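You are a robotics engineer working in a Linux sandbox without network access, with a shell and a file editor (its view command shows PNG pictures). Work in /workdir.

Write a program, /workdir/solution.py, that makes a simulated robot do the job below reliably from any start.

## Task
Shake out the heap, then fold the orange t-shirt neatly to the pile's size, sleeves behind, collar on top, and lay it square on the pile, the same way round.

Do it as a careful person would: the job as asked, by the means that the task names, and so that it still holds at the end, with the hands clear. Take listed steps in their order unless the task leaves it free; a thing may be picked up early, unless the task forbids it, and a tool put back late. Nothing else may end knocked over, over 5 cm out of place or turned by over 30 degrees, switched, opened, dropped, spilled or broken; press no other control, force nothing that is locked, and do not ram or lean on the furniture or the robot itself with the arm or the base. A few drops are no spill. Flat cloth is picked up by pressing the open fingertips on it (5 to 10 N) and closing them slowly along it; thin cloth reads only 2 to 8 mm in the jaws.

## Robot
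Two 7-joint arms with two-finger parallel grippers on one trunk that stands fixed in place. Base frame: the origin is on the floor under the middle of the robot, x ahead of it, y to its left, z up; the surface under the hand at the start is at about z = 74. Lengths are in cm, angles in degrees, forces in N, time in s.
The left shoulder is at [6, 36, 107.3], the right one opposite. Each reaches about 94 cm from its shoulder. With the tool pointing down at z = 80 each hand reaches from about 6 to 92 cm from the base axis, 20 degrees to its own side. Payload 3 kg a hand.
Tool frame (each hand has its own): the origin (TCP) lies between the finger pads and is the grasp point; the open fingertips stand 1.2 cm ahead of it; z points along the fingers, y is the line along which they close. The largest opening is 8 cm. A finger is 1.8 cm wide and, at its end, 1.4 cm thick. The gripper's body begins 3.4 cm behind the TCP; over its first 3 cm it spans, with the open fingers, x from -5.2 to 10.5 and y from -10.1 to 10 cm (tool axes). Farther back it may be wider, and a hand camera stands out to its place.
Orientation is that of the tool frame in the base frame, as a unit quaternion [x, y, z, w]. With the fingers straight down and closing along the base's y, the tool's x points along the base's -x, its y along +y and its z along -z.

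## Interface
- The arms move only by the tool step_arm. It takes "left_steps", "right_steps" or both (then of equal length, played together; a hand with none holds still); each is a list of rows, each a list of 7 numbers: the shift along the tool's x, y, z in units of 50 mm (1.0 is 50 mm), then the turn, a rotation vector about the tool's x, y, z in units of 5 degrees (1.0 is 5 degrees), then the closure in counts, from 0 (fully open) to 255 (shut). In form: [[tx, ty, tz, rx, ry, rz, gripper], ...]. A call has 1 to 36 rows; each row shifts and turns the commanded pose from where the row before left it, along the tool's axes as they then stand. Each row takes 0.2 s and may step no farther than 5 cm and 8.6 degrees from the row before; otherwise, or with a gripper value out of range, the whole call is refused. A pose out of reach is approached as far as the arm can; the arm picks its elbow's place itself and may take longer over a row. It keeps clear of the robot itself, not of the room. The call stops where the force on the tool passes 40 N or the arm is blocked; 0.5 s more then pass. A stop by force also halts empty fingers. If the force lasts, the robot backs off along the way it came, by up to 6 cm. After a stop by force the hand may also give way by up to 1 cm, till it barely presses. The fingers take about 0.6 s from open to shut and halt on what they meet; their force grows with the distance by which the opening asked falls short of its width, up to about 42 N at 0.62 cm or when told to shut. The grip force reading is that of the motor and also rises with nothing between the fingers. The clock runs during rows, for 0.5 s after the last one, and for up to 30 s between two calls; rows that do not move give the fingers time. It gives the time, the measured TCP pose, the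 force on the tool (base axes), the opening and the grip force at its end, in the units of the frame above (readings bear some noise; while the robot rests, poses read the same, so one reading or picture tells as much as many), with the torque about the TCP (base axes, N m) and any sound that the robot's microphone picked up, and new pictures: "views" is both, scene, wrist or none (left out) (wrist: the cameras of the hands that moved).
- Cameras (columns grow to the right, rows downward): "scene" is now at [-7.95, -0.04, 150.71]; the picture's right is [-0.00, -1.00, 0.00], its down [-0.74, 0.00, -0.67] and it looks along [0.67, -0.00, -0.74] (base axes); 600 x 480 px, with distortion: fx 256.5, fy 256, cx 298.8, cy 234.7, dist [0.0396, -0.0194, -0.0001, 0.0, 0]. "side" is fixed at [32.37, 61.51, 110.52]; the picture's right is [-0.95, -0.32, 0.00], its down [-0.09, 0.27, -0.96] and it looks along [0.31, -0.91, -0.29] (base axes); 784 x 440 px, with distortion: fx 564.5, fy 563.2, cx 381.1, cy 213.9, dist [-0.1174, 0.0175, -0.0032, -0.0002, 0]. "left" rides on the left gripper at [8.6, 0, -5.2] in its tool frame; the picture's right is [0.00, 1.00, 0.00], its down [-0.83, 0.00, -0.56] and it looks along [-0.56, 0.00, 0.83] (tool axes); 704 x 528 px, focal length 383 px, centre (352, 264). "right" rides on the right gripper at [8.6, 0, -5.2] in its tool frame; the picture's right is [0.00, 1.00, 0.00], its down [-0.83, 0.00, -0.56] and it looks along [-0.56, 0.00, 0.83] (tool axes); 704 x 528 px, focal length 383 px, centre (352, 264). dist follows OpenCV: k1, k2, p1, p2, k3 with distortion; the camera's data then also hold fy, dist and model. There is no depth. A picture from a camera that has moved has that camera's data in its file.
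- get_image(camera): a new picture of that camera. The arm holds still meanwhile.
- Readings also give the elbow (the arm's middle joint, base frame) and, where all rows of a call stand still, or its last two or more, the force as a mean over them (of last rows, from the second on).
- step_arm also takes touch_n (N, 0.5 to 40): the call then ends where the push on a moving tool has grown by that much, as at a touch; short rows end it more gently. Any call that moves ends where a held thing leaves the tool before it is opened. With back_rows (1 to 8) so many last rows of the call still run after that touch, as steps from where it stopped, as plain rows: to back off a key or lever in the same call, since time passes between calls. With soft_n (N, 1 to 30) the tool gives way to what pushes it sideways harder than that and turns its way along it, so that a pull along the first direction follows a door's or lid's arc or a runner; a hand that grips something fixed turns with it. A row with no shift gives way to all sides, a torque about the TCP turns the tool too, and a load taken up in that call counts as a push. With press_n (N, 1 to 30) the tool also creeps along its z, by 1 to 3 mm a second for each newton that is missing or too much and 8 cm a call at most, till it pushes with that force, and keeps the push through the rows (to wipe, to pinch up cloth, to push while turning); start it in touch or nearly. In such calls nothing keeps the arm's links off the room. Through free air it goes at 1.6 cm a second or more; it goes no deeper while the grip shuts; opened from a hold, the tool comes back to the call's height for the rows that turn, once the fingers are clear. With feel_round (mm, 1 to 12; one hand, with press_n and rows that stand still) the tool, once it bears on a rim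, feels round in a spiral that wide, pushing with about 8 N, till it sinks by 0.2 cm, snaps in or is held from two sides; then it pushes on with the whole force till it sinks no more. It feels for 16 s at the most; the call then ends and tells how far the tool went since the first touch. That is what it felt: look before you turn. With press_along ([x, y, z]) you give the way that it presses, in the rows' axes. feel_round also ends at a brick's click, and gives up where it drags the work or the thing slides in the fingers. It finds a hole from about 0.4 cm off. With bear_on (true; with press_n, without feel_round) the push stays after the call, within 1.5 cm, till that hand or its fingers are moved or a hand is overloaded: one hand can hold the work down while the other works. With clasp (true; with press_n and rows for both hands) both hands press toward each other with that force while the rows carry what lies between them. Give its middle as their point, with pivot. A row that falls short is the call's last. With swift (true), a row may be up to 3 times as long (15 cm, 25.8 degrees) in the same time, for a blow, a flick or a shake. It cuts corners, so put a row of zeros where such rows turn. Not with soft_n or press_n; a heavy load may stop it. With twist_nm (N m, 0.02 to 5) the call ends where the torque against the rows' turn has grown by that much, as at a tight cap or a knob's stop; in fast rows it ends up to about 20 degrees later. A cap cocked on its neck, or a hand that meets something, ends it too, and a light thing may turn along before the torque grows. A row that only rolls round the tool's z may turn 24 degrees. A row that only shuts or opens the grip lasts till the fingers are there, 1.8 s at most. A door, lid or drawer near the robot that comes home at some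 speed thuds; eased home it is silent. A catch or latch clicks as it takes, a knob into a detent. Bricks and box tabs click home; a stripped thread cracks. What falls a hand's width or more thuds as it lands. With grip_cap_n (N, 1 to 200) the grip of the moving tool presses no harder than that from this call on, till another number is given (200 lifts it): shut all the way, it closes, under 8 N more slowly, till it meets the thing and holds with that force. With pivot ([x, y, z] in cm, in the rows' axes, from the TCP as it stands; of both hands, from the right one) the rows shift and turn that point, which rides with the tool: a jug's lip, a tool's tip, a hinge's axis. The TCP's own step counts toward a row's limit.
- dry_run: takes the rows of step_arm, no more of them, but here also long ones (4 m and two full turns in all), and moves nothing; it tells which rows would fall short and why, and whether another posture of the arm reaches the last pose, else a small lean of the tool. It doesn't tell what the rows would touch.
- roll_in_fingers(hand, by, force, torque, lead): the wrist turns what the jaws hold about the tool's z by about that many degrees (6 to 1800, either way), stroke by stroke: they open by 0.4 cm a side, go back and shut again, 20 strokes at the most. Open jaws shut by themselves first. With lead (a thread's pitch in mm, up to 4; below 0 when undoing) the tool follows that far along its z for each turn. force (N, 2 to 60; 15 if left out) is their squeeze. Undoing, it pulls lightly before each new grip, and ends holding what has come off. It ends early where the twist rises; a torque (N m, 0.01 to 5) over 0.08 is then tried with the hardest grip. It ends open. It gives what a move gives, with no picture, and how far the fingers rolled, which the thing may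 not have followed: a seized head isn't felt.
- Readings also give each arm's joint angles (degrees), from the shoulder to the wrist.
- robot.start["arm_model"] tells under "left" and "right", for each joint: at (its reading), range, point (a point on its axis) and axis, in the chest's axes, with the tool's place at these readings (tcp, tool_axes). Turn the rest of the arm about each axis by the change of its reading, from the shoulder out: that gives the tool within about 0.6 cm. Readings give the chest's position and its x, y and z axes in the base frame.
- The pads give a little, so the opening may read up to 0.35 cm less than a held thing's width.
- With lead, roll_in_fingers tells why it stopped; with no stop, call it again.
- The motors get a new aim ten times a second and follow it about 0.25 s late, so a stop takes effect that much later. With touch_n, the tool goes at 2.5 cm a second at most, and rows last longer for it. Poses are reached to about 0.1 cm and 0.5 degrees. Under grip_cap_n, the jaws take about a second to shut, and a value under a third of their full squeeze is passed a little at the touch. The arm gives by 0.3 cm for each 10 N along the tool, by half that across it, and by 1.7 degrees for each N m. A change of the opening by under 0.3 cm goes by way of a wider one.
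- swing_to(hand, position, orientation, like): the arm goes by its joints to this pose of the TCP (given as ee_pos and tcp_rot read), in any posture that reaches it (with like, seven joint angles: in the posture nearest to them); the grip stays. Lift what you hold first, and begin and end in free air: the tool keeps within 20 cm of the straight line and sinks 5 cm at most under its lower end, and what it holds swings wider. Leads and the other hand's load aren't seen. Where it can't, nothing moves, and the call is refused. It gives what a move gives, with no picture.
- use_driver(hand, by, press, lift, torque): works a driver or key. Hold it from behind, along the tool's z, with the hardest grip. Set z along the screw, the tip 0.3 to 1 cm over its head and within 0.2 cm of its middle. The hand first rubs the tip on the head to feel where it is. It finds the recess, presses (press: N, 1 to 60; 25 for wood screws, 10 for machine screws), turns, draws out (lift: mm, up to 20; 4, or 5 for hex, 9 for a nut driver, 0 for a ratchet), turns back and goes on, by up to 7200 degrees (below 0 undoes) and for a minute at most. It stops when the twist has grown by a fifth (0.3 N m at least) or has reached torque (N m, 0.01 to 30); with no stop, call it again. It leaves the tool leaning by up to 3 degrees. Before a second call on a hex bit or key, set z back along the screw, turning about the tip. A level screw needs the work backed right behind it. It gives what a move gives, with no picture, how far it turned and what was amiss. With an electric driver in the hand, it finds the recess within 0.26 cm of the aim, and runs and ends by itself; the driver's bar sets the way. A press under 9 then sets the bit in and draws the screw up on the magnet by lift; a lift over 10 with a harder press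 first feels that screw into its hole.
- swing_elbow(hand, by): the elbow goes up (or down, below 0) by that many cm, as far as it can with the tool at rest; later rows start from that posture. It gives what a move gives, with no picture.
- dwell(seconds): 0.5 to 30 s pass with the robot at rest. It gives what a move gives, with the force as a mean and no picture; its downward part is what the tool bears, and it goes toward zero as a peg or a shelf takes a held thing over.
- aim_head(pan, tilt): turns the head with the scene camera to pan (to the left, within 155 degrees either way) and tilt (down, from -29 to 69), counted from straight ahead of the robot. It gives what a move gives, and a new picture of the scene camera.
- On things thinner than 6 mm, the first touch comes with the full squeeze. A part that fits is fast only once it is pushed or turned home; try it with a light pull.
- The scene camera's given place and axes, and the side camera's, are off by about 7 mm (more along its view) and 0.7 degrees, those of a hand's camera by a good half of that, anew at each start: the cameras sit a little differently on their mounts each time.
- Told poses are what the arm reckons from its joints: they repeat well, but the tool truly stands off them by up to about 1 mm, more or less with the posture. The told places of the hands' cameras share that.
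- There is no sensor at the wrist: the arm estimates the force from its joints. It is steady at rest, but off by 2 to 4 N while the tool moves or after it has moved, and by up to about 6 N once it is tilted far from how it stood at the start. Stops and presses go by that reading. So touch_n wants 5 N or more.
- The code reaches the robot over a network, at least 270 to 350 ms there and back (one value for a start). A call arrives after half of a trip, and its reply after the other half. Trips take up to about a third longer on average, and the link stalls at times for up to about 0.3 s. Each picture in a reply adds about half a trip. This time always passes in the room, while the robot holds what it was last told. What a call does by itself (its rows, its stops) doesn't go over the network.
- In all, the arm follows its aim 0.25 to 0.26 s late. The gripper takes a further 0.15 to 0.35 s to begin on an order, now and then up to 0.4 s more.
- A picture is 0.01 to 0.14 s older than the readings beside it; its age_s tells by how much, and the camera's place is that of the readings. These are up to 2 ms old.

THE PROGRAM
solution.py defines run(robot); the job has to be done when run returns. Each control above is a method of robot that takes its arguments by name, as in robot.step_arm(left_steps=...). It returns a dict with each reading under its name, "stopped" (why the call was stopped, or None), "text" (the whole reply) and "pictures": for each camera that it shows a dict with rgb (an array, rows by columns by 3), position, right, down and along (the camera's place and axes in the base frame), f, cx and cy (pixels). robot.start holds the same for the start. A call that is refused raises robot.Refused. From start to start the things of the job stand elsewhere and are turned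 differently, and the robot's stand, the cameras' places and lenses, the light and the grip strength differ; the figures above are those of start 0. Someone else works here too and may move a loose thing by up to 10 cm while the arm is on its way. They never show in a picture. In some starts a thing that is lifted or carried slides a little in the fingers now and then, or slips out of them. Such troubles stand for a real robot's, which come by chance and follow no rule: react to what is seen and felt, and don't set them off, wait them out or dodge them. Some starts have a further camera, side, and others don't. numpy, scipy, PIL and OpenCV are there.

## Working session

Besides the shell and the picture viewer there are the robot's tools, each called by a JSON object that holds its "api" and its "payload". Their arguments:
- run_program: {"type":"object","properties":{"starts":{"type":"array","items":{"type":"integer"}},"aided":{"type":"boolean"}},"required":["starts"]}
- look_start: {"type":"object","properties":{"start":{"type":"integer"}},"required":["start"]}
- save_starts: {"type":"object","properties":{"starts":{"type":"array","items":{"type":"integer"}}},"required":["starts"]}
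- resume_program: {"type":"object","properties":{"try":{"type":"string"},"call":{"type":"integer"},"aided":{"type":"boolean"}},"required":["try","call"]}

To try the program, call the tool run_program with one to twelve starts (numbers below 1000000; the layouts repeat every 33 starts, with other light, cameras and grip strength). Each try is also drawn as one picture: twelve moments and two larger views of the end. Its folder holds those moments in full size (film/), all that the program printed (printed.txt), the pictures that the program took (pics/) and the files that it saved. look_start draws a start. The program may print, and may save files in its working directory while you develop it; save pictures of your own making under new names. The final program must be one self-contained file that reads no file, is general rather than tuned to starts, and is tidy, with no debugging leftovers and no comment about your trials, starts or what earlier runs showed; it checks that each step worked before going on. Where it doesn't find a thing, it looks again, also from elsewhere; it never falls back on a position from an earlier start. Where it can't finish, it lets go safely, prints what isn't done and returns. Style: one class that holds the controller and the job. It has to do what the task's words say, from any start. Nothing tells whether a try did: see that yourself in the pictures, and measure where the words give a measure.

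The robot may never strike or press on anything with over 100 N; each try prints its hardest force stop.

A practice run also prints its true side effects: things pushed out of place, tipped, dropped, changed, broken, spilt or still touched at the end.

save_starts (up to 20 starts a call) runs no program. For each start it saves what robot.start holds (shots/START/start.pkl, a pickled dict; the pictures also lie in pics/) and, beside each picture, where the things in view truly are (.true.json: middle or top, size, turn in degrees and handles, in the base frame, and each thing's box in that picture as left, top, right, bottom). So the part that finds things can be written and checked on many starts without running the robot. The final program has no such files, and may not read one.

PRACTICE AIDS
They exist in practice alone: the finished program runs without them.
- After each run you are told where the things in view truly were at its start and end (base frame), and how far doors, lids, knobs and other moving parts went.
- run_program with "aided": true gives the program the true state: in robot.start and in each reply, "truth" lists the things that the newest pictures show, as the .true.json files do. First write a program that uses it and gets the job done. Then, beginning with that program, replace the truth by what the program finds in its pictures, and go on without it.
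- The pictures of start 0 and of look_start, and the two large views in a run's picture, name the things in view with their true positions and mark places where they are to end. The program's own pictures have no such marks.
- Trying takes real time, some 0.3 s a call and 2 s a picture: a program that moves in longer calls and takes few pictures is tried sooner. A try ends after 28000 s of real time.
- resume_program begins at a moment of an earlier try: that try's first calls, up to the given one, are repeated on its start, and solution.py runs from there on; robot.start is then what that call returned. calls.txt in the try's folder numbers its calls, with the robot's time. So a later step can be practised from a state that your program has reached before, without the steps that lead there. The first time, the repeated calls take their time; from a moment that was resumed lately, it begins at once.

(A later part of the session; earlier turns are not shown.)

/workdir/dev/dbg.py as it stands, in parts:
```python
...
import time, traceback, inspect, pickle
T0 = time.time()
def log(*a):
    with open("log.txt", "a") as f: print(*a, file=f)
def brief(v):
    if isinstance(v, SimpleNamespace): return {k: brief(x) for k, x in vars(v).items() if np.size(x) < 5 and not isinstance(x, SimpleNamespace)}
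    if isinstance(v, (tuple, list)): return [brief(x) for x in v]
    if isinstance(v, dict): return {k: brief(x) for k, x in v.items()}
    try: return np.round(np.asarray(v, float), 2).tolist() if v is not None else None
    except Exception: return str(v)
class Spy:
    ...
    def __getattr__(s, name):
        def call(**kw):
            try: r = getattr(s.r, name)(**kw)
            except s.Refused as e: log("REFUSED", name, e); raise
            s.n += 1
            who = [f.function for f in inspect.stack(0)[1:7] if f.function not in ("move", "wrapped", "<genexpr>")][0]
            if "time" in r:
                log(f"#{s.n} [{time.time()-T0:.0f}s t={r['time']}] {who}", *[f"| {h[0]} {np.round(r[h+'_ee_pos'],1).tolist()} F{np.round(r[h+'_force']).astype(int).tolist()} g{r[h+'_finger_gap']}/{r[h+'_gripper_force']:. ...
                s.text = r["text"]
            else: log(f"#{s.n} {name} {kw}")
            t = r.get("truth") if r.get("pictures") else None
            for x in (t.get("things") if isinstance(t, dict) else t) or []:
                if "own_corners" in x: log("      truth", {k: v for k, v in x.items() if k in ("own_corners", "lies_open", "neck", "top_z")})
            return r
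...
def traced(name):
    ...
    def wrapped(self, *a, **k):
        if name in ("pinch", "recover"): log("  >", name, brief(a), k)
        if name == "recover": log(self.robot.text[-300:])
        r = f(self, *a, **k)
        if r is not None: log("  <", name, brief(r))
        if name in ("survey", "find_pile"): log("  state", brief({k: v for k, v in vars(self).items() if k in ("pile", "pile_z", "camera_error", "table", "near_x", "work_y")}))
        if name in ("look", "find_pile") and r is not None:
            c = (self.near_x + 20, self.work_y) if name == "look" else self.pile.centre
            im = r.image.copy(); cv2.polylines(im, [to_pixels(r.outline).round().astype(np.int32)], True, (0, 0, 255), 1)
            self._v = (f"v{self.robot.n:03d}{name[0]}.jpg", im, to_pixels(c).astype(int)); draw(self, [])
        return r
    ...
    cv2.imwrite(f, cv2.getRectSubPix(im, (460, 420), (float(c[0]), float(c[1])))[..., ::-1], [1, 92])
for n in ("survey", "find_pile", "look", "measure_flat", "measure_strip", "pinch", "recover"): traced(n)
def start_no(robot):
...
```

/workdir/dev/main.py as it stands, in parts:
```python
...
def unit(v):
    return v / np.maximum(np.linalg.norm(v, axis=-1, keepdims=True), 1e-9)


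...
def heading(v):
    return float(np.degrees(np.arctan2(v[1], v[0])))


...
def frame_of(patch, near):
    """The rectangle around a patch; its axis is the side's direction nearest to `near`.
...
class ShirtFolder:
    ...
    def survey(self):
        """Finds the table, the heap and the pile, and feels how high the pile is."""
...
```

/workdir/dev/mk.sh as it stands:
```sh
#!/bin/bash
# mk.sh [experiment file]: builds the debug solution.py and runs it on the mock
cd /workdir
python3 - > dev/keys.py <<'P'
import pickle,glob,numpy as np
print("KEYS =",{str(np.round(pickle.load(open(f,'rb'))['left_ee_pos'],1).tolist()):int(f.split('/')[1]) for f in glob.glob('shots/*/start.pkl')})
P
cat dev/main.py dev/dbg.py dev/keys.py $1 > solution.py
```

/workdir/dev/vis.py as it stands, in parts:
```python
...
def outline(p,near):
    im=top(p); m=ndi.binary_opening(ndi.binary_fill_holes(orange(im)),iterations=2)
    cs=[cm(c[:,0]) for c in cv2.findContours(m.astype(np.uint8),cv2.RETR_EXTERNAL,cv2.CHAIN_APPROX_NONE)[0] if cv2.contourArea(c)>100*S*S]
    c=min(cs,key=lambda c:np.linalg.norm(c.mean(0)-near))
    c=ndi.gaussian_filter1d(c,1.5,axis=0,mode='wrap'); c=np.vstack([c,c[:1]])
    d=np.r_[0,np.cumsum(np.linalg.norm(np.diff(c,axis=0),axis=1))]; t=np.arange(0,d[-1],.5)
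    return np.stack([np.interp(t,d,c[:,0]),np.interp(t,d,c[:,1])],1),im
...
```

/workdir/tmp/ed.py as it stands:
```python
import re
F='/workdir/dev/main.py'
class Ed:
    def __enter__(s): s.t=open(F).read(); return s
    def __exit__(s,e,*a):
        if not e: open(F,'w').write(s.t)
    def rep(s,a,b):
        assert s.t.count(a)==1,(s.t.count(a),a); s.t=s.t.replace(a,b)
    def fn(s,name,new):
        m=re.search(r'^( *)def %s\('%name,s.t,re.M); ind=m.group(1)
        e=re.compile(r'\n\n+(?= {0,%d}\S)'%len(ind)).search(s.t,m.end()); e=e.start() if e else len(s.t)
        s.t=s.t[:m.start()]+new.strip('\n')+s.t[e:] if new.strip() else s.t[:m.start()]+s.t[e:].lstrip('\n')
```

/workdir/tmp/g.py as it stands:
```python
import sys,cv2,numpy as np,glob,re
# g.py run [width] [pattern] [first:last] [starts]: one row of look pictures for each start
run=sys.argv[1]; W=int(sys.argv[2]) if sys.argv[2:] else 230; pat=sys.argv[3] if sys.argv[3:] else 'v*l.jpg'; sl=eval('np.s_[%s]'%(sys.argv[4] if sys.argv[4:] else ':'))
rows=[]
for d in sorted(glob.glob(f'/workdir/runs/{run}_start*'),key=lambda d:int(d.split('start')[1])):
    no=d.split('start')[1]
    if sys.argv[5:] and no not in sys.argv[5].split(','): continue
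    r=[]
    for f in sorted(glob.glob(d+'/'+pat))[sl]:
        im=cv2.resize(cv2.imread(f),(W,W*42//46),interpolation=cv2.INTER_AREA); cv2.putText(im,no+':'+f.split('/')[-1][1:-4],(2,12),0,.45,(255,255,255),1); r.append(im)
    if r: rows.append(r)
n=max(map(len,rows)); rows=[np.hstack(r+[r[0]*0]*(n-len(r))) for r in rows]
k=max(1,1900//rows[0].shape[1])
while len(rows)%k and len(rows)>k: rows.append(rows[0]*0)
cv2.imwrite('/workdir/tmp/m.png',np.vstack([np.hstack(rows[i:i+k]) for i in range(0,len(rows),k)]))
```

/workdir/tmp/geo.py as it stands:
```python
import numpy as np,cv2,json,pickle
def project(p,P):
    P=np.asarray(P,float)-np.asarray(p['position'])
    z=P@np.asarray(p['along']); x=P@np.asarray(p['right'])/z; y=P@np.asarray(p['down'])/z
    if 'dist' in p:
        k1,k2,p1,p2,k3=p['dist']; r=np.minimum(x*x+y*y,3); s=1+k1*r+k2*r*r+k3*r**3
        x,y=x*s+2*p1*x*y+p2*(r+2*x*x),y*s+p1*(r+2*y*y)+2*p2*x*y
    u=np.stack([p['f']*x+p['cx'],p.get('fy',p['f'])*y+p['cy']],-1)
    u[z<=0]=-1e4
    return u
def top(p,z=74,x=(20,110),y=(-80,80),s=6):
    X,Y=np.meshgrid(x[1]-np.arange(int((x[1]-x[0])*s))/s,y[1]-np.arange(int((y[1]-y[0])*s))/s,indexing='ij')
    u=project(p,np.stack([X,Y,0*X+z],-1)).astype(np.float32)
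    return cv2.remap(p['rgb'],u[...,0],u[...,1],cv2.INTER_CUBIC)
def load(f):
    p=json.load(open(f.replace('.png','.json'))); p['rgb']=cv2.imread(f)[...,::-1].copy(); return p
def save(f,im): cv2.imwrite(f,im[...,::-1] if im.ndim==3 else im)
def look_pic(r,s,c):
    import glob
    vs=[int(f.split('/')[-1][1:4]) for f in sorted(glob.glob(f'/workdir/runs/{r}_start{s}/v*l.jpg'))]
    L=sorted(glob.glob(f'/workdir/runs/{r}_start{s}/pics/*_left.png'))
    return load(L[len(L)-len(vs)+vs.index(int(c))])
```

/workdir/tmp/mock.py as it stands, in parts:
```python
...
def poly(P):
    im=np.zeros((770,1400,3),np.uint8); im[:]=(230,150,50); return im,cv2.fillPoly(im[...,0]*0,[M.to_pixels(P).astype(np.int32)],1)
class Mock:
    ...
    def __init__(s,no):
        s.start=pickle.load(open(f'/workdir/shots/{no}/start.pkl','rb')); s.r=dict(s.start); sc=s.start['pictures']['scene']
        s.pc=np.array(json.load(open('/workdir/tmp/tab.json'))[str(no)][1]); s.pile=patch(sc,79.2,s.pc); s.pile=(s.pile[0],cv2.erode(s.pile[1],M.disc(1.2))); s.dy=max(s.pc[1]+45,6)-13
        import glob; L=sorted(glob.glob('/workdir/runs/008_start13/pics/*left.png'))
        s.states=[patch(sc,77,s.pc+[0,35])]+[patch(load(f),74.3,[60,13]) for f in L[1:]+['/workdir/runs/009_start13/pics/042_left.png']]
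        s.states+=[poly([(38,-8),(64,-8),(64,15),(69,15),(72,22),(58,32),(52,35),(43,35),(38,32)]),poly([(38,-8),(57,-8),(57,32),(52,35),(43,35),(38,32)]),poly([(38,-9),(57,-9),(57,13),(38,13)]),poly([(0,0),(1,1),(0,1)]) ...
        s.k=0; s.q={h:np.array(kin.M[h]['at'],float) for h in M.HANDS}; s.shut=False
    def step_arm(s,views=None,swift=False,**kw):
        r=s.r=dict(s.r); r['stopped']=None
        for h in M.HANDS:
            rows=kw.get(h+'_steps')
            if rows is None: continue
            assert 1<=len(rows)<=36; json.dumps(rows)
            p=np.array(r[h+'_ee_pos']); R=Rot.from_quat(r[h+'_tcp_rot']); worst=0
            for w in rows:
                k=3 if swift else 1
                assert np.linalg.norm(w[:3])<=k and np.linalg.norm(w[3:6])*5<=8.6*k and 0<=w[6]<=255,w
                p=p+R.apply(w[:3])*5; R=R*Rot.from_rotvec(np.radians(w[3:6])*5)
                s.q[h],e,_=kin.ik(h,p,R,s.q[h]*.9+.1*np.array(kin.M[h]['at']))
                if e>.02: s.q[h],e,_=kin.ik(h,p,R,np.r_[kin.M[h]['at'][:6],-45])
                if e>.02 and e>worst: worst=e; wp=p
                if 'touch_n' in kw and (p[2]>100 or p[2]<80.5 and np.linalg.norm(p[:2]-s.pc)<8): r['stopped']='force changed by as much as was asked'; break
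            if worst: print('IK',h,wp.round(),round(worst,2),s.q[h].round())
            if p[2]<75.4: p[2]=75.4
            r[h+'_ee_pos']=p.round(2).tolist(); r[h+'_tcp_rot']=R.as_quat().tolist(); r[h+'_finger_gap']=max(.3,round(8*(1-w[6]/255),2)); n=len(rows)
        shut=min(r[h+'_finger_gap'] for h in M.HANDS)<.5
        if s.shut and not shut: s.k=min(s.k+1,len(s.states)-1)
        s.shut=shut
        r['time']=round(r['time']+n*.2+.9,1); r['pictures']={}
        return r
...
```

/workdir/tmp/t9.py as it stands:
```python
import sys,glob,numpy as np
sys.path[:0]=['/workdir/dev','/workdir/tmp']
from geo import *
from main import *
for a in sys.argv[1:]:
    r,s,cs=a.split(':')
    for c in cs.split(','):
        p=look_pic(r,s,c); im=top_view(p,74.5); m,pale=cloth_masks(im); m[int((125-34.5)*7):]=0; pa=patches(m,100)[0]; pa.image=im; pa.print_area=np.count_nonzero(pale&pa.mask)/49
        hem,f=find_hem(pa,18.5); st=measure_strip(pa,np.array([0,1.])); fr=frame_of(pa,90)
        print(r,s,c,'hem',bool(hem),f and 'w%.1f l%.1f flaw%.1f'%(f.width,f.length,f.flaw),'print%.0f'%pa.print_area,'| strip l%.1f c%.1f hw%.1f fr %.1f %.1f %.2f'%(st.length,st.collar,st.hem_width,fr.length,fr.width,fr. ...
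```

```bash
cd /workdir/tmp; cat > e2.py <<'E'
from ed import Ed
with Ed() as e:
    e.rep('''def measure_flat(''','''def collar_of(shirt, along):
    """The middle of the hollow at that end of an outline where `along` is greatest."""
    hull, top = cv2.convexHull(shirt.outline.astype(np.float32)), shirt.outline[along > along.max() - 3.5]
    depths = np.array([cv2.pointPolygonTest(hull, point.tolist(), True) for point in top])
    return np.average(top, axis=0, weights=depths ** 4 + 1e-3)


def measure_flat(''')
    e.rep('''    top = shirt.outline[along > along.max() - 2.5]
    waist = shirt.outline[(along > 4) & (along < 15)]
    collar, waist = ((part[(part @ edge).argmin()] + part[(part @ edge).argmax()]) / 2 for part in (top, waist))
    axis = unit(collar - waist)
''','''    sides = shirt.outline[np.abs(along - 9) < 2]
    waist = (sides[(sides @ edge).argmin()] + sides[(sides @ edge).argmax()]) / 2
    axis = unit(collar_of(shirt, along) - waist)
''')
    e.rep('''    top = across[along > along.max() - 1.5]
''','')
    e.rep("collar=(top.min() + top.max()) / 2, hem_width","collar=(collar_of(shirt, along) - origin) @ axes[1],\n                           hem_width")
    e.rep("[], [], 1.6","[], [], 2.0"); e.rep("allowed_flaw += 0.5","allowed_flaw += 0.4")
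E
python3 e2.py; cd ..; python3 tmp/t9.py 013:3:86,100,114,125,135 013:7:100,111,121 013:11:72,83,93 013:15:75 012:7:81,90,98 012:19:86 012:0:57 025:11:16,31 026:11:15 | cut -c1-75
python3 - <<'E'
import re
t=open('/workdir/dev/dbg.py').read()
t=t.replace('''for n in ("survey", "find_pile", "look", "measure_flat", "measure_strip", "pinch", "recover"): traced(n)''','''for n in ("survey", "find_pile", "view_pile", "look", "pinch", "recover"): traced(n)
def gtrace(name):
    f = globals()[name]
    def g(*a):
        r = f(*a)
        if name == "find_hem": log("  = area %.0f" % a[0].area, "hem", bool(r[0]), brief(r[1]))
        else: log("  = strip", {k: brief(getattr(r, k)) for k in ("origin", "length", "collar", "hem_width")}, brief(frame_of(a[0], heading(a[1]))))
        return r
    globals()[name] = g
for n in ("find_hem", "measure_strip"): gtrace(n)
def print(*a):
    import builtins
    if not a[0].startswith("Setback"): builtins.print(*a)''')
t=t.replace('name in ("look", "find_pile") and','name in ("look", "view_pile") and').replace('''        if name == "recover": log(self.robot.text[-300:])\n''','''        if name == "recover": log("    at", [f.name for f in traceback.extract_tb(a[0].__traceback__) if f.name not in ("wrapped", "pre")], "|", self.robot.text[:self.robot.text.find("time:")][:250].replace("\\n", " "))\n''')
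t=t.replace('''        if r is not None: log("  <", name, brief(r))\n''','''        if name == "view_pile": log("  = top", brief(frame_of(r, heading(self.pile.axis))))\n''')
t=t.replace('''                s.text = r["text"]\n''','''                s.text = r["text"]
                if r["time"] > LIMIT + s.start["time"]: raise TimeoutError("sim limit")\n''').replace("T0 = time.time()","T0 = time.time(); LIMIT = 720")
t=t.replace('("move", "wrapped", "<genexpr>")','("move", "wrapped", "pre", "<genexpr>")')
open('/workdir/dev/dbg.py','w').write(t)
t=open('/workdir/tmp/mock.py').read()
t=t.replace("n=len(rows)\n","n=len(rows); r[h+'_gripper_force']=40*(w[6]>250)\n")
t=t.replace("poly([(38,-8),(64,-8),(64,15),(69,15),(72,22),(58,32),(52,35),(43,35),(38,32)])","poly([(38,-8),(64,-8),(64,15),(69,15),(72,22),(58,32),(52,35),(47.5,33),(43,35),(38,32)])").replace("(57,32),(52,35),(43,35)","(57,32),(52,35),(47.5,33),(43,35)")
open('/workdir/tmp/mock.py','w').write(t)
E
dev/mk.sh; cd tmp; timeout 500 python3 mock.py 13; grep -vE "^#" mock/log.txt | cut -c1-200 | head -50; python3 -c "
import pickle;print(repr(pickle.load(open('/workdir/shots/0/start.pkl','rb'))['text'][:80]))"; grep -h -A3 "> recover" ../runs/013_start*/log.txt | cut -c1-200 | head -12
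```

```text
013 3 86 hem True w31.3 l40.8 flaw2.2 print15 | strip l38.0 c23.4 hw35.5 fr
013 3 100 hem True w31.7 l43.9 flaw2.0 print16 | strip l38.2 c22.1 hw37.4 f
013 3 114 hem True w31.8 l43.9 flaw2.2 print16 | strip l38.5 c19.7 hw38.5 f
013 3 125 hem False None print0 | strip l43.6 c8.3 hw25.2 fr 43.4 33.8 0.76
013 3 135 hem False None print0 | strip l43.5 c8.5 hw18.7 fr 43.3 19.3 0.94
013 7 100 hem True w31.5 l40.9 flaw2.3 print19 | strip l36.7 c24.0 hw36.9 f
013 7 111 hem False None print0 | strip l39.5 c9.7 hw22.9 fr 40.2 34.4 0.72
013 7 121 hem False None print0 | strip l40.1 c9.9 hw16.9 fr 40.6 18.6 0.90
013 11 72 hem True w31.3 l40.5 flaw3.0 print19 | strip l40.2 c24.8 hw34.3 f
013 11 83 hem True w24.7 l38.7 flaw4.8 print0 | strip l38.9 c8.5 hw24.1 fr 
013 11 93 hem False None print0 | strip l39.6 c8.3 hw20.6 fr 39.7 22.3 0.80
013 15 75 hem True w30.3 l39.6 flaw1.8 print15 | strip l34.8 c13.1 hw34.6 f
012 7 81 hem True w31.5 l44.5 flaw1.7 print19 | strip l37.0 c21.3 hw39.8 fr
012 7 90 hem False None print0 | strip l44.3 c8.8 hw25.6 fr 44.1 29.8 0.85
012 7 98 hem False None print0 | strip l44.1 c9.0 hw16.6 fr 44.0 17.8 0.91
012 19 86 hem True w31.4 l43.8 flaw1.4 print18 | strip l41.3 c29.5 hw36.8 f
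012 0 57 hem True w32.3 l44.3 flaw1.1 print17 | strip l36.1 c22.9 hw40.1 fr
025 11 16 hem True w32.2 l44.0 flaw1.4 print19 | strip l39.6 c21.1 hw36.6 f
025 11 31 hem True w32.1 l43.6 flaw1.8 print0 | strip l34.2 c20.2 hw42.5 fr
026 11 15 hem True w31.2 l44.2 flaw3.9 print19 | strip l40.3 c27.8 hw37.9 f
'time: 0.0\nleft_ee_pos: [49.1, 19.77, 104.75]\nleft_tcp_rot: [0.0, 1.0, 0.0, 0.0]\n'
  > recover ['stopped in row 4 (right hand): the force on the tool passed its limit at 40 N (the readings are from after the stop); the commanded pose is now the measured one'] {}
, 107.29]
chest axes: [[1.0, 0.0, 0.0], [0.0, 1.0, 0.0], [0.0, 0.0, 1.0]]
head pan, tilt: [-8.2, 47.4]
--
  > recover ['a hand did not get to its place'] {}
rt by 2.1 cm and 5.0 degrees)
left joints allow a turn about the tool's z of: [50.0, -210.0]
right joints allow a turn about the tool's z of: [120.0, -50.0]
--
  > recover ['stopped in row 4 (right hand): the force on the tool passed its limit at 40 N (the readings are from after the stop); the commanded pose is now the measured one'] {}
31]Traceback (most recent call last):
  File "/workdir/solution.py", line 899, in run
    log("start", start_no(robot)); experiment(Spy(robot), start_no(robot))
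    ~~~^^^^^^^^^^^^^^^^^^^^^^^^^^
  File "/workdir/solution.py", line 835, in log
    with open("log.txt", "a") as f: print(*a, file=f)
                                    ~~~~~^^^^^^^^^^^^
TypeError: print() got an unexpected keyword argument 'file'

During handling of the above exception, another exception occurred:

Traceback (most recent call last):
  File "/workdir/tmp/mock.py", line 59, in <module>
    runpy.run_path('/workdir/solution.py')['run'](Mock(int(sys.argv[1]) if sys.argv[1:] else 13))
    ~~~~~~~~~~~~~~~~~~~~~~~~~~~~~~~~~~~~~~~~~~~~~^^^^^^^^^^^^^^^^^^^^^^^^^^^^^^^^^^^^^^^^^^^^^^^^
  File "/workdir/solution.py", line 901, in run
    log(traceback.format_exc()); print("EXC", repr(e)[:150])
    ~~~^^^^^^^^^^^^^^^^^^^^^^^^
  File "/workdir/solution.py", line 835, in log
    with open("log.txt", "a") as f: print(*a, file=f)
                                    ~~~~~^^^^^^^^^^^^
TypeError: print() got an unexpected keyword argument 'file'
```

```bash
cd /workdir; python3 - <<'E'
t=open('/workdir/dev/dbg.py').read()
t=t.replace('as f: print(*a, file=f)','as f: f.write(" ".join(map(str, a)) + "\\n")')
t=t.replace('''self.robot.text[:self.robot.text.find("time:")][:250].replace("\\n", " ")''','''[l[:260] for l in self.robot.text.split("\\n") if "short" in l]''')
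open('/workdir/dev/dbg.py','w').write(t)
E
dev/mk.sh; cd tmp; timeout 500 python3 mock.py 13 | head -30; grep -vE "^#" mock/log.txt | cut -c1-170 | head -40
```

```text
EXC TypeError("unsupported operand type(s) for +: 'NoneType' and 'int'")
start 13
Traceback (most recent call last):
  File "/workdir/solution.py", line 899, in run
    log("start", start_no(robot)); experiment(Spy(robot), start_no(robot))
                                   ~~~~~~~~~~^^^^^^^^^^^^^^^^^^^^^^^^^^^^^
  File "/workdir/solution.py", line 902, in experiment
    def experiment(robot, no): ShirtFolder(robot).run()
                               ~~~~~~~~~~~~~~~~~~~~~~^^
  File "/workdir/solution.py", line 813, in run
    self.survey()
    ~~~~~~~~~~~^^
  File "/workdir/solution.py", line 875, in pre
    return wrapped(self, *a, **k)
  File "/workdir/solution.py", line 865, in wrapped
    r = f(self, *a, **k)
  File "/workdir/solution.py", line 557, in survey
    self.calibrate("right", self.pile.centre, self.pile.centre, -60)
    ~~~~~~~~~~~~~~^^^^^^^^^^^^^^^^^^^^^^^^^^^^^^^^^^^^^^^^^^^^^^^^^^
  File "/workdir/solution.py", line 536, in calibrate
    turned, plain = (self.patch_at(self.picture_from(hand, over, angle), cloth,
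    ^^^^^^^^^^^^^
  File "/workdir/solution.py", line 536, in <genexpr>
    turned, plain = (self.patch_at(self.picture_from(hand, over, angle), cloth,
                                   ~~~~~~~~~~~~~~~~~^^^^^^^^^^^^^^^^^^^
  File "/workdir/solution.py", line 504, in picture_from
    self.park("right" if hand == "left" else "left")
    ~~~~~~~~~^^^^^^^^^^^^^^^^^^^^^^^^^^^^^^^^^^^^^^^
  File "/workdir/solution.py", line 411, in park
    y = self.work_y + 42 if hand == "left" else max(self.pile.centre[1] - 5, self.table[0, 1] + 24)
        ~~~~~~~~~~~~^~~~
TypeError: unsupported operand type(s) for +: 'NoneType' and 'int'
```

```bash
cd /workdir/tmp; cat > e2.py <<'E'
from ed import Ed
with Ed() as e:
    e.rep('''        self.work_y = min(max(self.pile.centre[1] + 45, 6), self.table[1, 1] - 29)\n''','')
    e.rep('''Measures the pile, its axis towards the collar, and picks the place to work beside it.''','Measures the pile; its axis points towards the collar.')
    e.rep(''' = self.near_x = self.work_y = None
''',''' = self.near_x = None

    @property
    def work_y(self):
        """The middle of the free part of the table, to the left of the pile."""
        return min(max(self.pile.centre[1] + 45, 6), self.table[1, 1] - 29)
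''')
    e.rep('''        undone = "the shirt is not shaken out, folded or on the pile"
''','''        surveyed, undone = False, "the shirt is not shaken out, folded or on the pile"
''')
    e.rep('''                if self.work_y is None:
                    self.survey()
''','''                if not surveyed:
                    self.survey()
                    surveyed = True
''')
E
python3 e2.py; ../dev/mk.sh; timeout 500 python3 mock.py 13 | head -30; grep -vE "^#" mock/log.txt | cut -c1-150 | head -40
```

```text
EXC TimeoutError('sim limit')
start 13
  = top {'centre': [63.25, -34.51], 'axis': [0.95, 0.31], 'length': 22.3, 'width': 19.41, 'fill': 0.92, 'notch': 0.96}
  state {'camera_error': {'left': [0.0, 0.0], 'right': [0.41, 0.3]}, 'table': [[29.29, -62.71], [109.14, 64.29]], 'pile': {'centre': [63.25, -34.51], 
  state {'camera_error': {'left': [-0.41, 0.28], 'right': [0.41, 0.3]}, 'table': [[29.29, -62.71], [109.14, 64.29]], 'pile': {'centre': [63.25, -34.51
  = area 351 hem False None
  > pinch [{'left': {'at': [58.71, -1.03], 'yaw': -82.99, 'lean': [-0.98, 7.94]}}] {'clear': 7}
  = area 481 hem False None
  > pinch [{'left': {'at': [60.95, 34.05], 'yaw': -90.63, 'lean': [0.09, 8.0]}, 'right': {'at': [60.52, -5.32], 'yaw': 89.37, 'lean': [-0.09, -8.0]}}]
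  = area 1155 hem True None
  > pinch [{'left': {'at': [67.95, 22.47], 'yaw': -88.94, 'lean': [-0.15, 8.0]}, 'right': {'at': [68.48, -5.85], 'yaw': 91.06, 'lean': [0.15, -8.0]}}]
  = area 1419 hem True {'base': [35.97, 8.25], 'axis': [1.0, 0.0], 'width': 32.57, 'length': 42.14, 'flaw': 2.49, 'face_up': 1.0}
  > pinch [{'left': {'at': [37.76, 23.38], 'yaw': -90.86, 'lean': [0.12, 8.0]}, 'right': {'at': [37.31, -6.28], 'yaw': 89.14, 'lean': [-0.12, -8.0]}}]
  = area 1130 hem False None
  > pinch [{'left': {'at': [69.95, 17.35], 'yaw': -137.64, 'lean': [5.91, 5.39]}, 'right': {'at': [39.59, -10.32], 'yaw': 42.36, 'lean': [-5.91, -5.39
  = area 793 hem False None
  > pinch [{'left': {'at': [51.85, 28.84], 'yaw': -107.36, 'lean': [2.39, 7.64]}, 'right': {'at': [39.6, -10.34], 'yaw': 72.64, 'lean': [-2.39, -7.64]
  = area 418 hem False None
  > pinch [{'left': {'at': [55.32, 7.44], 'yaw': -129.97, 'lean': [5.14, 6.13]}, 'right': {'at': [39.59, -11.32], 'yaw': 50.03, 'lean': [-5.14, -6.13]
  > pinch [{'right': {'at': [59.44, -35.75], 'yaw': 160.0, 'lean': [7.52, -2.74]}}] {'width': 6, 'clear': 13}
  > pinch [{'right': {'at': [59.44, -35.75], 'yaw': 160.0, 'lean': [7.52, -2.74]}}] {'width': 6, 'clear': 13}
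  > pinch [{'right': {'at': [59.44, -35.75], 'yaw': 160.0, 'lean': [7.52, -2.74]}}] {'width': 6, 'clear': 13}
  > pinch [{'right': {'at': [59.44, -35.75], 'yaw': 160.0, 'lean': [7.52, -2.74]}}] {'width': 6, 'clear': 13}
  > pinch [{'right': {'at': [59.44, -35.75], 'yaw': 160.0, 'lean': [7.52, -2.74]}}] {'width': 6, 'clear': 13}
  > pinch [{'right': {'at': [59.44, -35.75], 'yaw': 160.0, 'lean': [7.52, -2.74]}}] {'width': 6, 'clear': 13}
  > pinch [{'right': {'at': [59.44, -35.75], 'yaw': 160.0, 'lean': [7.52, -2.74]}}] {'width': 6, 'clear': 13}
  > recover ['the shirt would not come flat'] {}
    at ['run', 'spread'] | []
  > pinch [{'right': {'at': [59.44, -35.75], 'yaw': 160.0, 'lean': [7.52, -2.74]}}] {'width': 6, 'clear': 13}
  > pinch [{'right': {'at': [59.44, -35.75], 'yaw': 160.0, 'lean': [7.52, -2.74]}}] {'width': 6, 'clear': 13}
  > pinch [{'right': {'at': [59.44, -35.75], 'yaw': 160.0, 'lean': [7.52, -2.74]}}] {'width': 6, 'clear': 13}
  > pinch [{'right': {'at': [59.44, -35.75], 'yaw': 160.0, 'lean': [7.52, -2.74]}}] {'width': 6, 'clear': 13}
  > pinch [{'right': {'at': [59.44, -35.75], 'yaw': 160.0, 'lean': [7.52, -2.74]}}] {'width': 6, 'clear': 13}
  > pinch [{'right': {'at': [59.44, -35.75], 'yaw': 160.0, 'lean': [7.52, -2.74]}}] {'width': 6, 'clear': 13}
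  > pinch [{'right': {'at': [59.44, -35.75], 'yaw': 160.0, 'lean': [7.52, -2.74]}}] {'width': 6, 'clear': 13}
  > pinch [{'right': {'at': [59.44, -35.75], 'yaw': 160.0, 'lean': [7.52, -2.74]}}] {'width': 6, 'clear': 13}
  > pinch [{'right': {'at': [59.44, -35.75], 'yaw': 160.0, 'lean': [7.52, -2.74]}}] {'width': 6, 'clear': 13}
  > pinch [{'right': {'at': [59.44, -35.75], 'yaw': 160.0, 'lean': [7.52, -2.74]}}] {'width': 6, 'clear': 13}
Traceback (most recent call last):
  File "/workdir/solution.py", line 904, in run
    log("start", start_no(robot)); experiment(Spy(robot), start_no(robot))
```

```bash
cd /workdir/tmp; sed -i "s|\['/workdir/runs/009_start13/pics/042_left.png'\]\]|['/workdir/runs/009_start13/pics/042_left.png']*3]|" mock.py; for s in 13 21 19; do timeout 190 python3 mock.py $s | head -20; grep -vE "^#" mock/log.txt | cut -c1-150 | grep -E "recover| at |strip|Error"; tail -2 mock/log.txt | cut -c1-100;  grep -E "^#.*t=" mock/log.txt | tail -1 | cut -c1-60; done
```

```text
  = strip {'origin': [38.0, -12.0], 'length': 42.84, 'collar': 9.56, 'hem_width': 26.0} {'centre': [54.82, 9.4], 'axis': [0.0, 1.0], 'length': 42.79, 
  = strip {'origin': [38.0, -12.0], 'length': 42.85, 'collar': 9.55, 'hem_width': 19.0} {'centre': [47.5, 9.38], 'axis': [0.0, 1.0], 'length': 42.77, 
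  = strip {'origin': [38.0, -13.0], 'length': 22.0, 'collar': 9.6, 'hem_width': 19.0} {'centre': [47.5, -2.0], 'axis': [0.0, 1.0], 'length': 22.0, 'wi
#171 get_image {'camera': 'right'}
  = top {'centre': [63.25, -34.58], 'axis': [0.95, 0.31], 'length': 20.92, 'width': 18.21, 'fill': 0
#170 [5s t=342.9] swing | r [59.4, -33.1, 118.0] F[0, 0, 0] 
  = strip {'origin': [38.0, 6.29], 'length': 42.83, 'collar': 9.61, 'hem_width': 26.0} {'centre': [54.84, 27.65], 'axis': [0.0, 1.0], 'length': 42.72,
  = strip {'origin': [38.0, 6.29], 'length': 42.81, 'collar': 9.61, 'hem_width': 19.0} {'centre': [47.5, 27.65], 'axis': [0.0, 1.0], 'length': 42.73, 
  = strip {'origin': [38.0, 5.14], 'length': 22.0, 'collar': 9.6, 'hem_width': 19.0} {'centre': [47.5, 16.14], 'axis': [0.0, 1.0], 'length': 22.0, 'wi
#171 get_image {'camera': 'right'}
  = top {'centre': [59.88, -16.49], 'axis': [0.92, -0.38], 'length': 21.37, 'width': 17.26, 'fill': 
#170 [5s t=344.5] swing | r [55.9, -15.1, 118.0] F[0, 0, 0] 
  = strip {'origin': [37.57, -15.57], 'length': 42.98, 'collar': 9.64, 'hem_width': 26.14} {'centre': [54.42, 5.88], 'axis': [0.0, 1.0], 'length': 42.
  = strip {'origin': [37.57, -15.57], 'length': 42.97, 'collar': 9.63, 'hem_width': 19.14} {'centre': [47.14, 5.87], 'axis': [0.0, 1.0], 'length': 42.
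  = strip {'origin': [37.57, -16.57], 'length': 22.14, 'collar': 9.73, 'hem_width': 19.14} {'centre': [47.14, -5.5], 'axis': [0.0, 1.0], 'length': 22.
#171 get_image {'camera': 'right'}
  = top {'centre': [60.96, -62.2], 'axis': [0.99, 0.11], 'length': 20.78, 'width': 18.77, 'fill': 0.
#170 [5s t=348.7] swing | r [57.0, -60.7, 118.0] F[0, 0, 0] 
```

{"api": "run_program", "payload": {"starts": [0,3,4,6,7,11,15,17,19,21,24,29], "aided": true}}

```text
start 0: the program ran to its end; ended at 723 s after 240 calls; force stops 2, the hardest at 40 N; side effects: class tee is still touched; picture: runs/027_start0/film.png
truly, at the start (base frame, cm): orange painting t-shirt middle [63.2, 6.9, 76.2], its own corners (two of the hem, then the upper outer ends) [[58.2, 4.5, 74.3], [63.6, 7.5, 74.2], [66.6, 0.8, 74.1], [58.5, 18.3, 74.2]], the middle of its top edge [67.7, 10.5, 74.2], 22% lying open; folded orange t-shirt middle [63.5, -30.5, 78.1], turned -83.0 degrees; folded orange t-shirt middle [64.6, -29.6, 76.0], turned -86.0 degrees; shirt pile board middle [63.9, -30.0, 74.5], turned -85.0 degrees
truly, at the end (base frame, cm): orange painting t-shirt middle [58.2, 16.2, 74.5], its own corners (two of the hem, then the upper outer ends) [[38.6, -1.1, 74.7], [36.8, 29.5, 75.3], [70.9, 34.8, 74.3], [70.9, -2.5, 74.8]], the middle of its top edge [78.3, 17.6, 74.2], 88% lying open; shirt pile board middle [63.9, -30.0, 74.5], turned -85.0 degrees; folded orange t-shirt middle [64.6, -29.6, 76.0], turned -86.0 degrees; folded orange t-shirt middle [63.5, -30.5, 78.1], turned -83.0 degrees
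EXC TimeoutError('sim limit')

start 3: the program ran to its end; ended at 722 s after 238 calls; force stops 2, the hardest at 40 N; side effects: none; picture: runs/027_start3/film.png
truly, at the start (base frame, cm): orange painting t-shirt middle [64.0, -0.1, 76.2], its own corners (two of the hem, then the upper outer ends) [[59.4, -3.1, 74.3], [64.3, 0.6, 74.2], [68.1, -5.7, 74.1], [58.0, 10.7, 74.2]], the middle of its top edge [68.1, 4.1, 74.2], 22% lying open; folded orange t-shirt middle [59.7, -27.4, 78.1], turned -69.0 degrees; folded orange t-shirt middle [60.5, -26.6, 76.0], turned -72.0 degrees; shirt pile board middle [60.0, -26.8, 74.5], turned -70.0 degrees
truly, at the end (base frame, cm): orange painting t-shirt middle [62.3, 16.9, 74.7], its own corners (two of the hem, then the upper outer ends) [[82.2, 1.9, 75.3], [82.0, 31.3, 75.9], [54.7, 36.6, 74.1], [57.7, 6.0, 74.1]], the middle of its top edge [42.4, 15.7, 74.2], 82% lying open; folded orange t-shirt middle [59.7, -27.4, 78.1], turned -69.0 degrees; folded orange t-shirt middle [60.5, -26.6, 76.0], turned -72.0 degrees; shirt pile board middle [60.0, -26.8, 74.5], turned -70.0 degrees
EXC TimeoutError('sim limit')

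start 4: the program ran to its end; ended at 721 s after 231 calls; force stops 0; side effects: class tee is still touched; picture: runs/027_start4/film.png
truly, at the start (base frame, cm): orange painting t-shirt middle [58.6, 9.6, 76.2], its own corners (two of the hem, then the upper outer ends) [[53.4, 7.6, 74.3], [59.0, 10.1, 74.2], [61.5, 3.2, 74.1], [54.9, 21.3, 74.2]], the middle of its top edge [63.4, 12.8, 74.2], 22% lying open; folded orange t-shirt middle [55.9, -24.5, 78.1], turned -95.0 degrees; folded orange t-shirt middle [56.9, -24.6, 76.0], turned -97.0 degrees; shirt pile board middle [56.5, -24.1, 74.5], turned -96.0 degrees
truly, at the end (base frame, cm): orange painting t-shirt middle [53.3, -24.7, 80.4], its own corners (two of the hem, then the upper outer ends) [[66.1, -20.5, 80.5], [63.9, -28.8, 79.7], [56.6, -20.7, 80.8], [54.6, -28.9, 80.2]], the middle of its top edge [63.2, -24.9, 80.6], 26% lying open; folded orange t-shirt middle [55.9, -24.5, 78.1], turned -95.0 degrees; folded orange t-shirt middle [56.9, -24.6, 76.0], turned -97.0 degrees; shirt pile board middle [56.5, -24.1, 74.5], turned -96.0 degrees
EXC TimeoutError('sim limit')

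start 6: the program ran to its end; ended at 721 s after 245 calls; force stops 0; side effects: class tee is still touched; picture: runs/027_start6/film.png
truly, at the start (base frame, cm): orange painting t-shirt middle [69.1, 10.4, 76.2], its own corners (two of the hem, then the upper outer ends) [[63.8, 8.9, 74.3], [69.6, 10.9, 74.2], [71.4, 3.8, 74.1], [66.6, 22.4, 74.2]], the middle of its top edge [74.2, 13.1, 74.2], 22% lying open; folded orange t-shirt middle [68.0, -22.6, 78.1], turned -60.0 degrees; folded orange t-shirt middle [68.6, -22.2, 76.0], turned -63.0 degrees; shirt pile board middle [68.2, -22.0, 74.5], turned -61.0 degrees
truly, at the end (base frame, cm): orange painting t-shirt middle [62.7, 21.3, 74.7], its own corners (two of the hem, then the upper outer ends) [[40.5, 6.5, 75.2], [41.1, 37.9, 75.4], [70.1, 39.9, 74.1], [67.9, 4.9, 74.3]], the middle of its top edge [82.7, 19.2, 74.2], 84% lying open; folded orange t-shirt middle [68.6, -22.2, 76.0], turned -63.0 degrees; shirt pile board middle [68.2, -22.0, 74.5], turned -61.0 degrees; folded orange t-shirt middle [68.0, -22.6, 78.1], turned -60.0 degrees
EXC TimeoutError('sim limit')

start 7: the program ran to its end; ended at 354 s after 121 calls; force stops 0; side effects: none; picture: runs/027_start7/film.png
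truly, at the start (base frame, cm): orange painting t-shirt middle [70.6, -18.7, 76.2], its own corners (two of the hem, then the upper outer ends) [[65.4, -20.7, 74.3], [71.0, -18.2, 74.2], [73.5, -25.1, 74.1], [67.0, -7.0, 74.2]], the middle of its top edge [75.4, -15.5, 74.2], 22% lying open; folded orange t-shirt middle [68.0, -48.9, 78.1], turned -61.0 degrees; folded orange t-shirt middle [68.6, -48.4, 76.0], turned -63.0 degrees; shirt pile board middle [68.3, -48.2, 74.5], turned -62.0 degrees
truly, at the end (base frame, cm): orange painting t-shirt middle [62.5, 6.7, 74.7], its own corners (two of the hem, then the upper outer ends) [[84.0, -9.2, 74.8], [83.7, 21.8, 74.4], [57.7, 21.8, 74.1], [60.0, -2.1, 74.1]], the middle of its top edge [42.2, 5.4, 74.2], 82% lying open; folded orange t-shirt middle [68.0, -48.9, 78.1], turned -61.0 degrees; folded orange t-shirt middle [68.6, -48.4, 76.0], turned -63.0 degrees; shirt pile board middle [68.3, -48.2, 74.5], turned -62.0 degrees
Not done: the shirt is not folded neatly, nor on the pile

start 11: the program ran to its end; ended at 721 s after 245 calls; force stops 3, the hardest at 40 N; side effects: none; picture: runs/027_start11/film.png
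truly, at the start (base frame, cm): orange painting t-shirt middle [56.2, -0.5, 76.2], its own corners (two of the hem, then the upper outer ends) [[51.1, -2.6, 74.3], [56.7, 0.0, 74.2], [59.2, -6.8, 74.1], [52.4, 11.2, 74.2]], the middle of its top edge [61.0, 2.8, 74.2], 22% lying open; folded orange t-shirt middle [59.0, -26.1, 78.1], turned -107.0 degrees; folded orange t-shirt middle [59.9, -26.0, 76.0], turned -110.0 degrees; shirt pile board middle [59.6, -25.8, 74.5], turned -108.0 degrees
truly, at the end (base frame, cm): orange painting t-shirt middle [49.0, 21.1, 74.7], its own corners (two of the hem, then the upper outer ends) [[54.6, -1.7, 75.2], [44.7, -1.0, 75.5], [52.4, 32.6, 74.8], [44.6, 31.9, 76.4]], the middle of its top edge [49.6, 39.9, 74.2], 56% lying open; folded orange t-shirt middle [59.0, -26.1, 78.1], turned -107.0 degrees; folded orange t-shirt middle [59.9, -26.0, 76.0], turned -110.0 degrees; shirt pile board middle [59.6, -25.8, 74.5], turned -108.0 degrees
EXC TimeoutError('sim limit')

start 15: the program ran to its end; ended at 475 s after 161 calls; force stops 0; side effects: none; picture: runs/027_start15/film.png
truly, at the start (base frame, cm): orange painting t-shirt middle [64.6, 0.3, 76.2], its own corners (two of the hem, then the upper outer ends) [[59.3, -1.5, 74.3], [65.0, 0.8, 74.2], [67.2, -6.2, 74.1], [61.4, 12.2, 74.2]], the middle of its top edge [69.5, 3.3, 74.2], 22% lying open; folded orange t-shirt middle [58.8, -28.1, 78.1], turned -122.0 degrees; folded orange t-shirt middle [59.6, -27.8, 76.0], turned -124.0 degrees; shirt pile board middle [59.5, -27.9, 74.5], turned -123.0 degrees
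truly, at the end (base frame, cm): orange painting t-shirt middle [56.4, -26.5, 80.3], its own corners (two of the hem, then the upper outer ends) [[69.2, -27.2, 79.9], [63.7, -37.5, 80.1], [60.3, -23.3, 80.6], [54.7, -31.3, 80.1]], the middle of its top edge [65.9, -31.7, 79.8], 27% lying open; folded orange t-shirt middle [58.8, -28.0, 78.1], turned -121.0 degrees; folded orange t-shirt middle [59.6, -27.8, 76.0], turned -124.0 degrees; shirt pile board middle [59.5, -27.9, 74.5], turned -123.0 degrees

start 17: the program ran to its end; ended at 406 s after 138 calls; force stops 0; side effects: none; picture: runs/027_start17/film.png
truly, at the start (base frame, cm): orange painting t-shirt middle [62.0, -9.4, 76.2], its own corners (two of the hem, then the upper outer ends) [[56.8, -11.3, 74.3], [62.4, -8.9, 74.2], [64.8, -15.8, 74.1], [58.5, 2.4, 74.1]], the middle of its top edge [66.8, -6.3, 74.2], 22% lying open; folded orange t-shirt middle [64.3, -39.5, 78.1], turned -119.0 degrees; folded orange t-shirt middle [65.2, -39.2, 76.0], turned -121.0 degrees; shirt pile board middle [65.0, -39.3, 74.5], turned -120.0 degrees
truly, at the end (base frame, cm): orange painting t-shirt middle [60.6, 5.6, 74.6], its own corners (two of the hem, then the upper outer ends) [[83.0, -9.4, 75.2], [82.6, 22.6, 75.4], [53.9, 22.9, 74.1], [52.6, -8.7, 74.1]], the middle of its top edge [40.8, 4.4, 74.2], 89% lying open; folded orange t-shirt middle [64.3, -39.5, 78.1], turned -119.0 degrees; folded orange t-shirt middle [65.2, -39.2, 76.0], turned -121.0 degrees; shirt pile board middle [65.0, -39.3, 74.5], turned -120.0 degrees
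Not done: the shirt is not folded neatly, nor on the pile

start 19: the program ran to its end; ended at 469 s after 151 calls; force stops 0; side effects: none; picture: runs/027_start19/film.png
truly, at the start (base frame, cm): orange painting t-shirt middle [66.4, -24.4, 76.2], its own corners (two of the hem, then the upper outer ends) [[61.3, -26.6, 74.3], [66.8, -23.8, 74.2], [69.5, -30.7, 74.1], [62.2, -12.8, 74.2]], the middle of its top edge [71.0, -21.0, 74.2], 22% lying open; folded orange t-shirt middle [62.6, -62.7, 78.1], turned -81.0 degrees; folded orange t-shirt middle [63.7, -61.6, 76.0], turned -84.0 degrees; shirt pile board middle [63.1, -62.2, 74.5], turned -82.0 degrees
truly, at the end (base frame, cm): orange painting t-shirt middle [61.6, -62.1, 80.4], its own corners (two of the hem, then the upper outer ends) [[71.0, -58.2, 79.6], [73.3, -67.8, 80.6], [63.5, -56.5, 80.9], [64.5, -64.5, 79.6]], the middle of its top edge [72.8, -59.6, 79.3], 27% lying open; folded orange t-shirt middle [62.6, -62.7, 78.1], turned -81.0 degrees; folded orange t-shirt middle [63.7, -61.6, 76.0], turned -84.0 degrees; shirt pile board middle [63.1, -62.2, 74.5], turned -82.0 degrees

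start 21: the program ran to its end; ended at 722 s after 232 calls; force stops 0; side effects: class tee is still touched; picture: runs/027_start21/film.png
truly, at the start (base frame, cm): orange painting t-shirt middle [61.0, 9.7, 76.2], its own corners (two of the hem, then the upper outer ends) [[56.1, 7.0, 74.3], [61.3, 10.3, 74.2], [64.7, 3.8, 74.1], [55.6, 20.8, 74.1]], the middle of its top edge [65.2, 13.6, 74.2], 22% lying open; folded orange t-shirt middle [61.3, -17.8, 78.1], turned -111.0 degrees; folded orange t-shirt middle [62.2, -17.4, 76.0], turned -114.0 degrees; shirt pile board middle [61.9, -17.5, 74.5], turned -112.0 degrees
truly, at the end (base frame, cm): orange painting t-shirt middle [52.4, 27.8, 74.5], its own corners (two of the hem, then the upper outer ends) [[32.2, 12.5, 74.8], [32.5, 41.1, 75.6], [65.2, 48.0, 75.3], [63.1, 7.0, 74.8]], the middle of its top edge [72.2, 28.6, 74.2], 85% lying open; folded orange t-shirt middle [61.3, -17.8, 78.1], turned -111.0 degrees; shirt pile board middle [61.9, -17.5, 74.5], turned -112.0 degrees; folded orange t-shirt middle [62.2, -17.4, 76.0], turned -114.0 degrees
EXC TimeoutError('sim limit')

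start 24: the program ran to its end; ended at 722 s after 240 calls; force stops 2, the hardest at 40 N; side effects: class tee is still touched; picture: runs/027_start24/film.png
truly, at the start (base frame, cm): orange painting t-shirt middle [52.9, 0.7, 76.2], its own corners (two of the hem, then the upper outer ends) [[47.6, -1.1, 74.3], [53.3, 1.2, 74.2], [55.4, -5.8, 74.1], [49.8, 12.6, 74.2]], the middle of its top edge [57.8, 3.7, 74.2], 22% lying open; folded orange t-shirt middle [56.1, -27.2, 78.1], turned -94.0 degrees; folded orange t-shirt middle [57.1, -27.3, 76.0], turned -97.0 degrees; shirt pile board middle [56.6, -26.8, 74.5], turned -95.0 degrees
truly, at the end (base frame, cm): orange painting t-shirt middle [44.3, 12.6, 75.1], its own corners (two of the hem, then the upper outer ends) [[55.4, 17.9, 74.4], [39.8, 41.9, 77.4], [47.8, 9.5, 76.8], [43.1, -11.2, 76.7]], the middle of its top edge [54.4, 1.0, 74.2], 41% lying open; folded orange t-shirt middle [57.1, -27.3, 76.0], turned -97.0 degrees; shirt pile board middle [56.6, -26.8, 74.5], turned -95.0 degrees; folded orange t-shirt middle [56.1, -27.2, 78.1], turned -94.0 degrees
EXC TimeoutError('sim limit')

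start 29: the program ran to its end; ended at 518 s after 165 calls; force stops 0; side effects: none; picture: runs/027_start29/film.png
truly, at the start (base frame, cm): orange painting t-shirt middle [66.8, -9.0, 76.2], its own corners (two of the hem, then the upper outer ends) [[61.8, -11.4, 74.3], [67.2, -8.4, 74.2], [70.1, -15.2, 74.1], [62.3, 2.5, 74.2]], the middle of its top edge [71.3, -5.5, 74.2], 22% lying open; folded orange t-shirt middle [68.5, -48.6, 78.1], turned -84.0 degrees; folded orange t-shirt middle [69.7, -47.8, 76.0], turned -87.0 degrees; shirt pile board middle [68.9, -48.0, 74.5], turned -86.0 degrees
truly, at the end (base frame, cm): orange painting t-shirt middle [66.4, -48.5, 80.3], its own corners (two of the hem, then the upper outer ends) [[76.5, -41.6, 79.7], [76.1, -53.9, 79.5], [70.3, -45.3, 80.2], [67.8, -50.9, 79.7]], the middle of its top edge [78.0, -48.6, 79.3], 29% lying open; folded orange t-shirt middle [68.5, -48.6, 78.1], turned -84.0 degrees; folded orange t-shirt middle [69.7, -47.8, 76.0], turned -87.0 degrees; shirt pile board middle [68.9, -48.0, 74.5], turned -86.0 degrees
```

```bash
cd /workdir; cat > tmp/sum.sh <<'E'
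#!/bin/bash
# sum.sh RUN: setbacks of each start
for d in $(ls -d /workdir/runs/$1_start* | sort -V); do echo "== ${d##*start}: $(grep -c 'get_image.*left' $d/log.txt) looks"; grep -A1 "> recover" $d/log.txt | grep -v '^--' | paste - - | sed -E "s/  > recover //; s/\{\}\s+at//; s/stopped in row [0-9]+//; s/\(the readings.*one'//; s/'//g" | cut -c1-${2:-230}; grep -E "^[A-Za-z]*Error" $d/log.txt; done
E
chmod +x tmp/sum.sh; tmp/sum.sh 027; python3 tmp/g.py 027 150 'v*.jpg' 1:
```

```text
== 0: 18 looks
[ (right hand): the arm was blocked; the commanded pose is now the measured one]  [spread, shake_by_hem, shake_out, lay_down, let_go, move] | []
[the cloth is not in the fingers]  [fold, fold_in_half, pinch, close, check_hold] | []
[a hand did not get to its place]  [fold, fold_in_half, move] | [right hand out of reach, approached as far as the arm can: row 11 (row 11: the arm is stretched; short by 1.0 cm and 3.0 degrees)]
[a fold came out uneven]  [run, fold] | []
TimeoutError: sim limit
== 3: 15 looks
[ (right hand): the arm was blocked; the commanded pose is now the measured one]  [spread, shake_by_hem, shake_out, lay_down, let_go, move] | [right hand out of reach, approached as far as the arm can: row 11 (row 11: joint 6 at i
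TimeoutError: sim limit
== 4: 17 looks
[ (right hand): the arm was blocked; the commanded pose is now the measured one]  [spread, shake_by_hem, shake_out, lay_down, let_go, move] | []
[a fold came out uneven]  [run, fold] | []
TimeoutError: sim limit
== 6: 17 looks
[ (right hand): the arm was blocked; the commanded pose is now the measured one]  [spread, shake_by_hem, shake_out, lay_down, let_go, move] | []
[the shirt would not come flat]  [run, spread] | []
TimeoutError: sim limit
== 7: 12 looks
[the cloth lies out of reach]  [run, fold, fold_first_side, pinch, touch] | []
[the cloth lies out of reach]  [run, fold, fold_first_side, pinch, touch] | []
[the cloth lies out of reach]  [run, fold, fold_first_side, pinch, touch] | []
[the cloth lies out of reach]  [run, fold, fold_first_side, pinch, touch] | []
[the cloth lies out of reach]  [run, fold, fold_first_side, pinch, touch] | []
== 11: 18 looks
[ (right hand): the arm was blocked; the commanded pose is now the measured one]  [spread, shake_by_hem, shake_out, lay_down, let_go, move] | []
[a hand did not get to its place]  [fold, fold_in_half, move] | [right hand out of reach, approached as far as the arm can: row 11 (row 11: the arm is stretched; short by 1.0 cm and 3.0 degrees)]
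[a fold came out uneven]  [run, fold] | []
TimeoutError: sim limit
== 15: 10 looks
== 17: 13 looks
[the cloth lies out of reach]  [run, fold, fold_first_side, pinch, touch] | []
[the cloth lies out of reach]  [run, fold, fold_first_side, pinch, touch] | []
[the cloth lies out of reach]  [run, fold, fold_first_side, pinch, touch] | []
[the cloth lies out of reach]  [run, fold, fold_first_side, pinch, touch] | []
[the cloth lies out of reach]  [run, fold, fold_first_side, pinch, touch] | []
== 19: 10 looks
== 21: 16 looks
[ (right hand): the arm was blocked (forearm on something outside); the commanded pose is now the measured one]  [spread, shake_by_hem, shake_out, lay_down, let_go, move] | [right hand out of reach, approached as far as the arm ca
TimeoutError: sim limit
== 24: 17 looks
[a fold came out uneven]  [run, fold] | []
TimeoutError: sim limit
== 29: 11 looks
```

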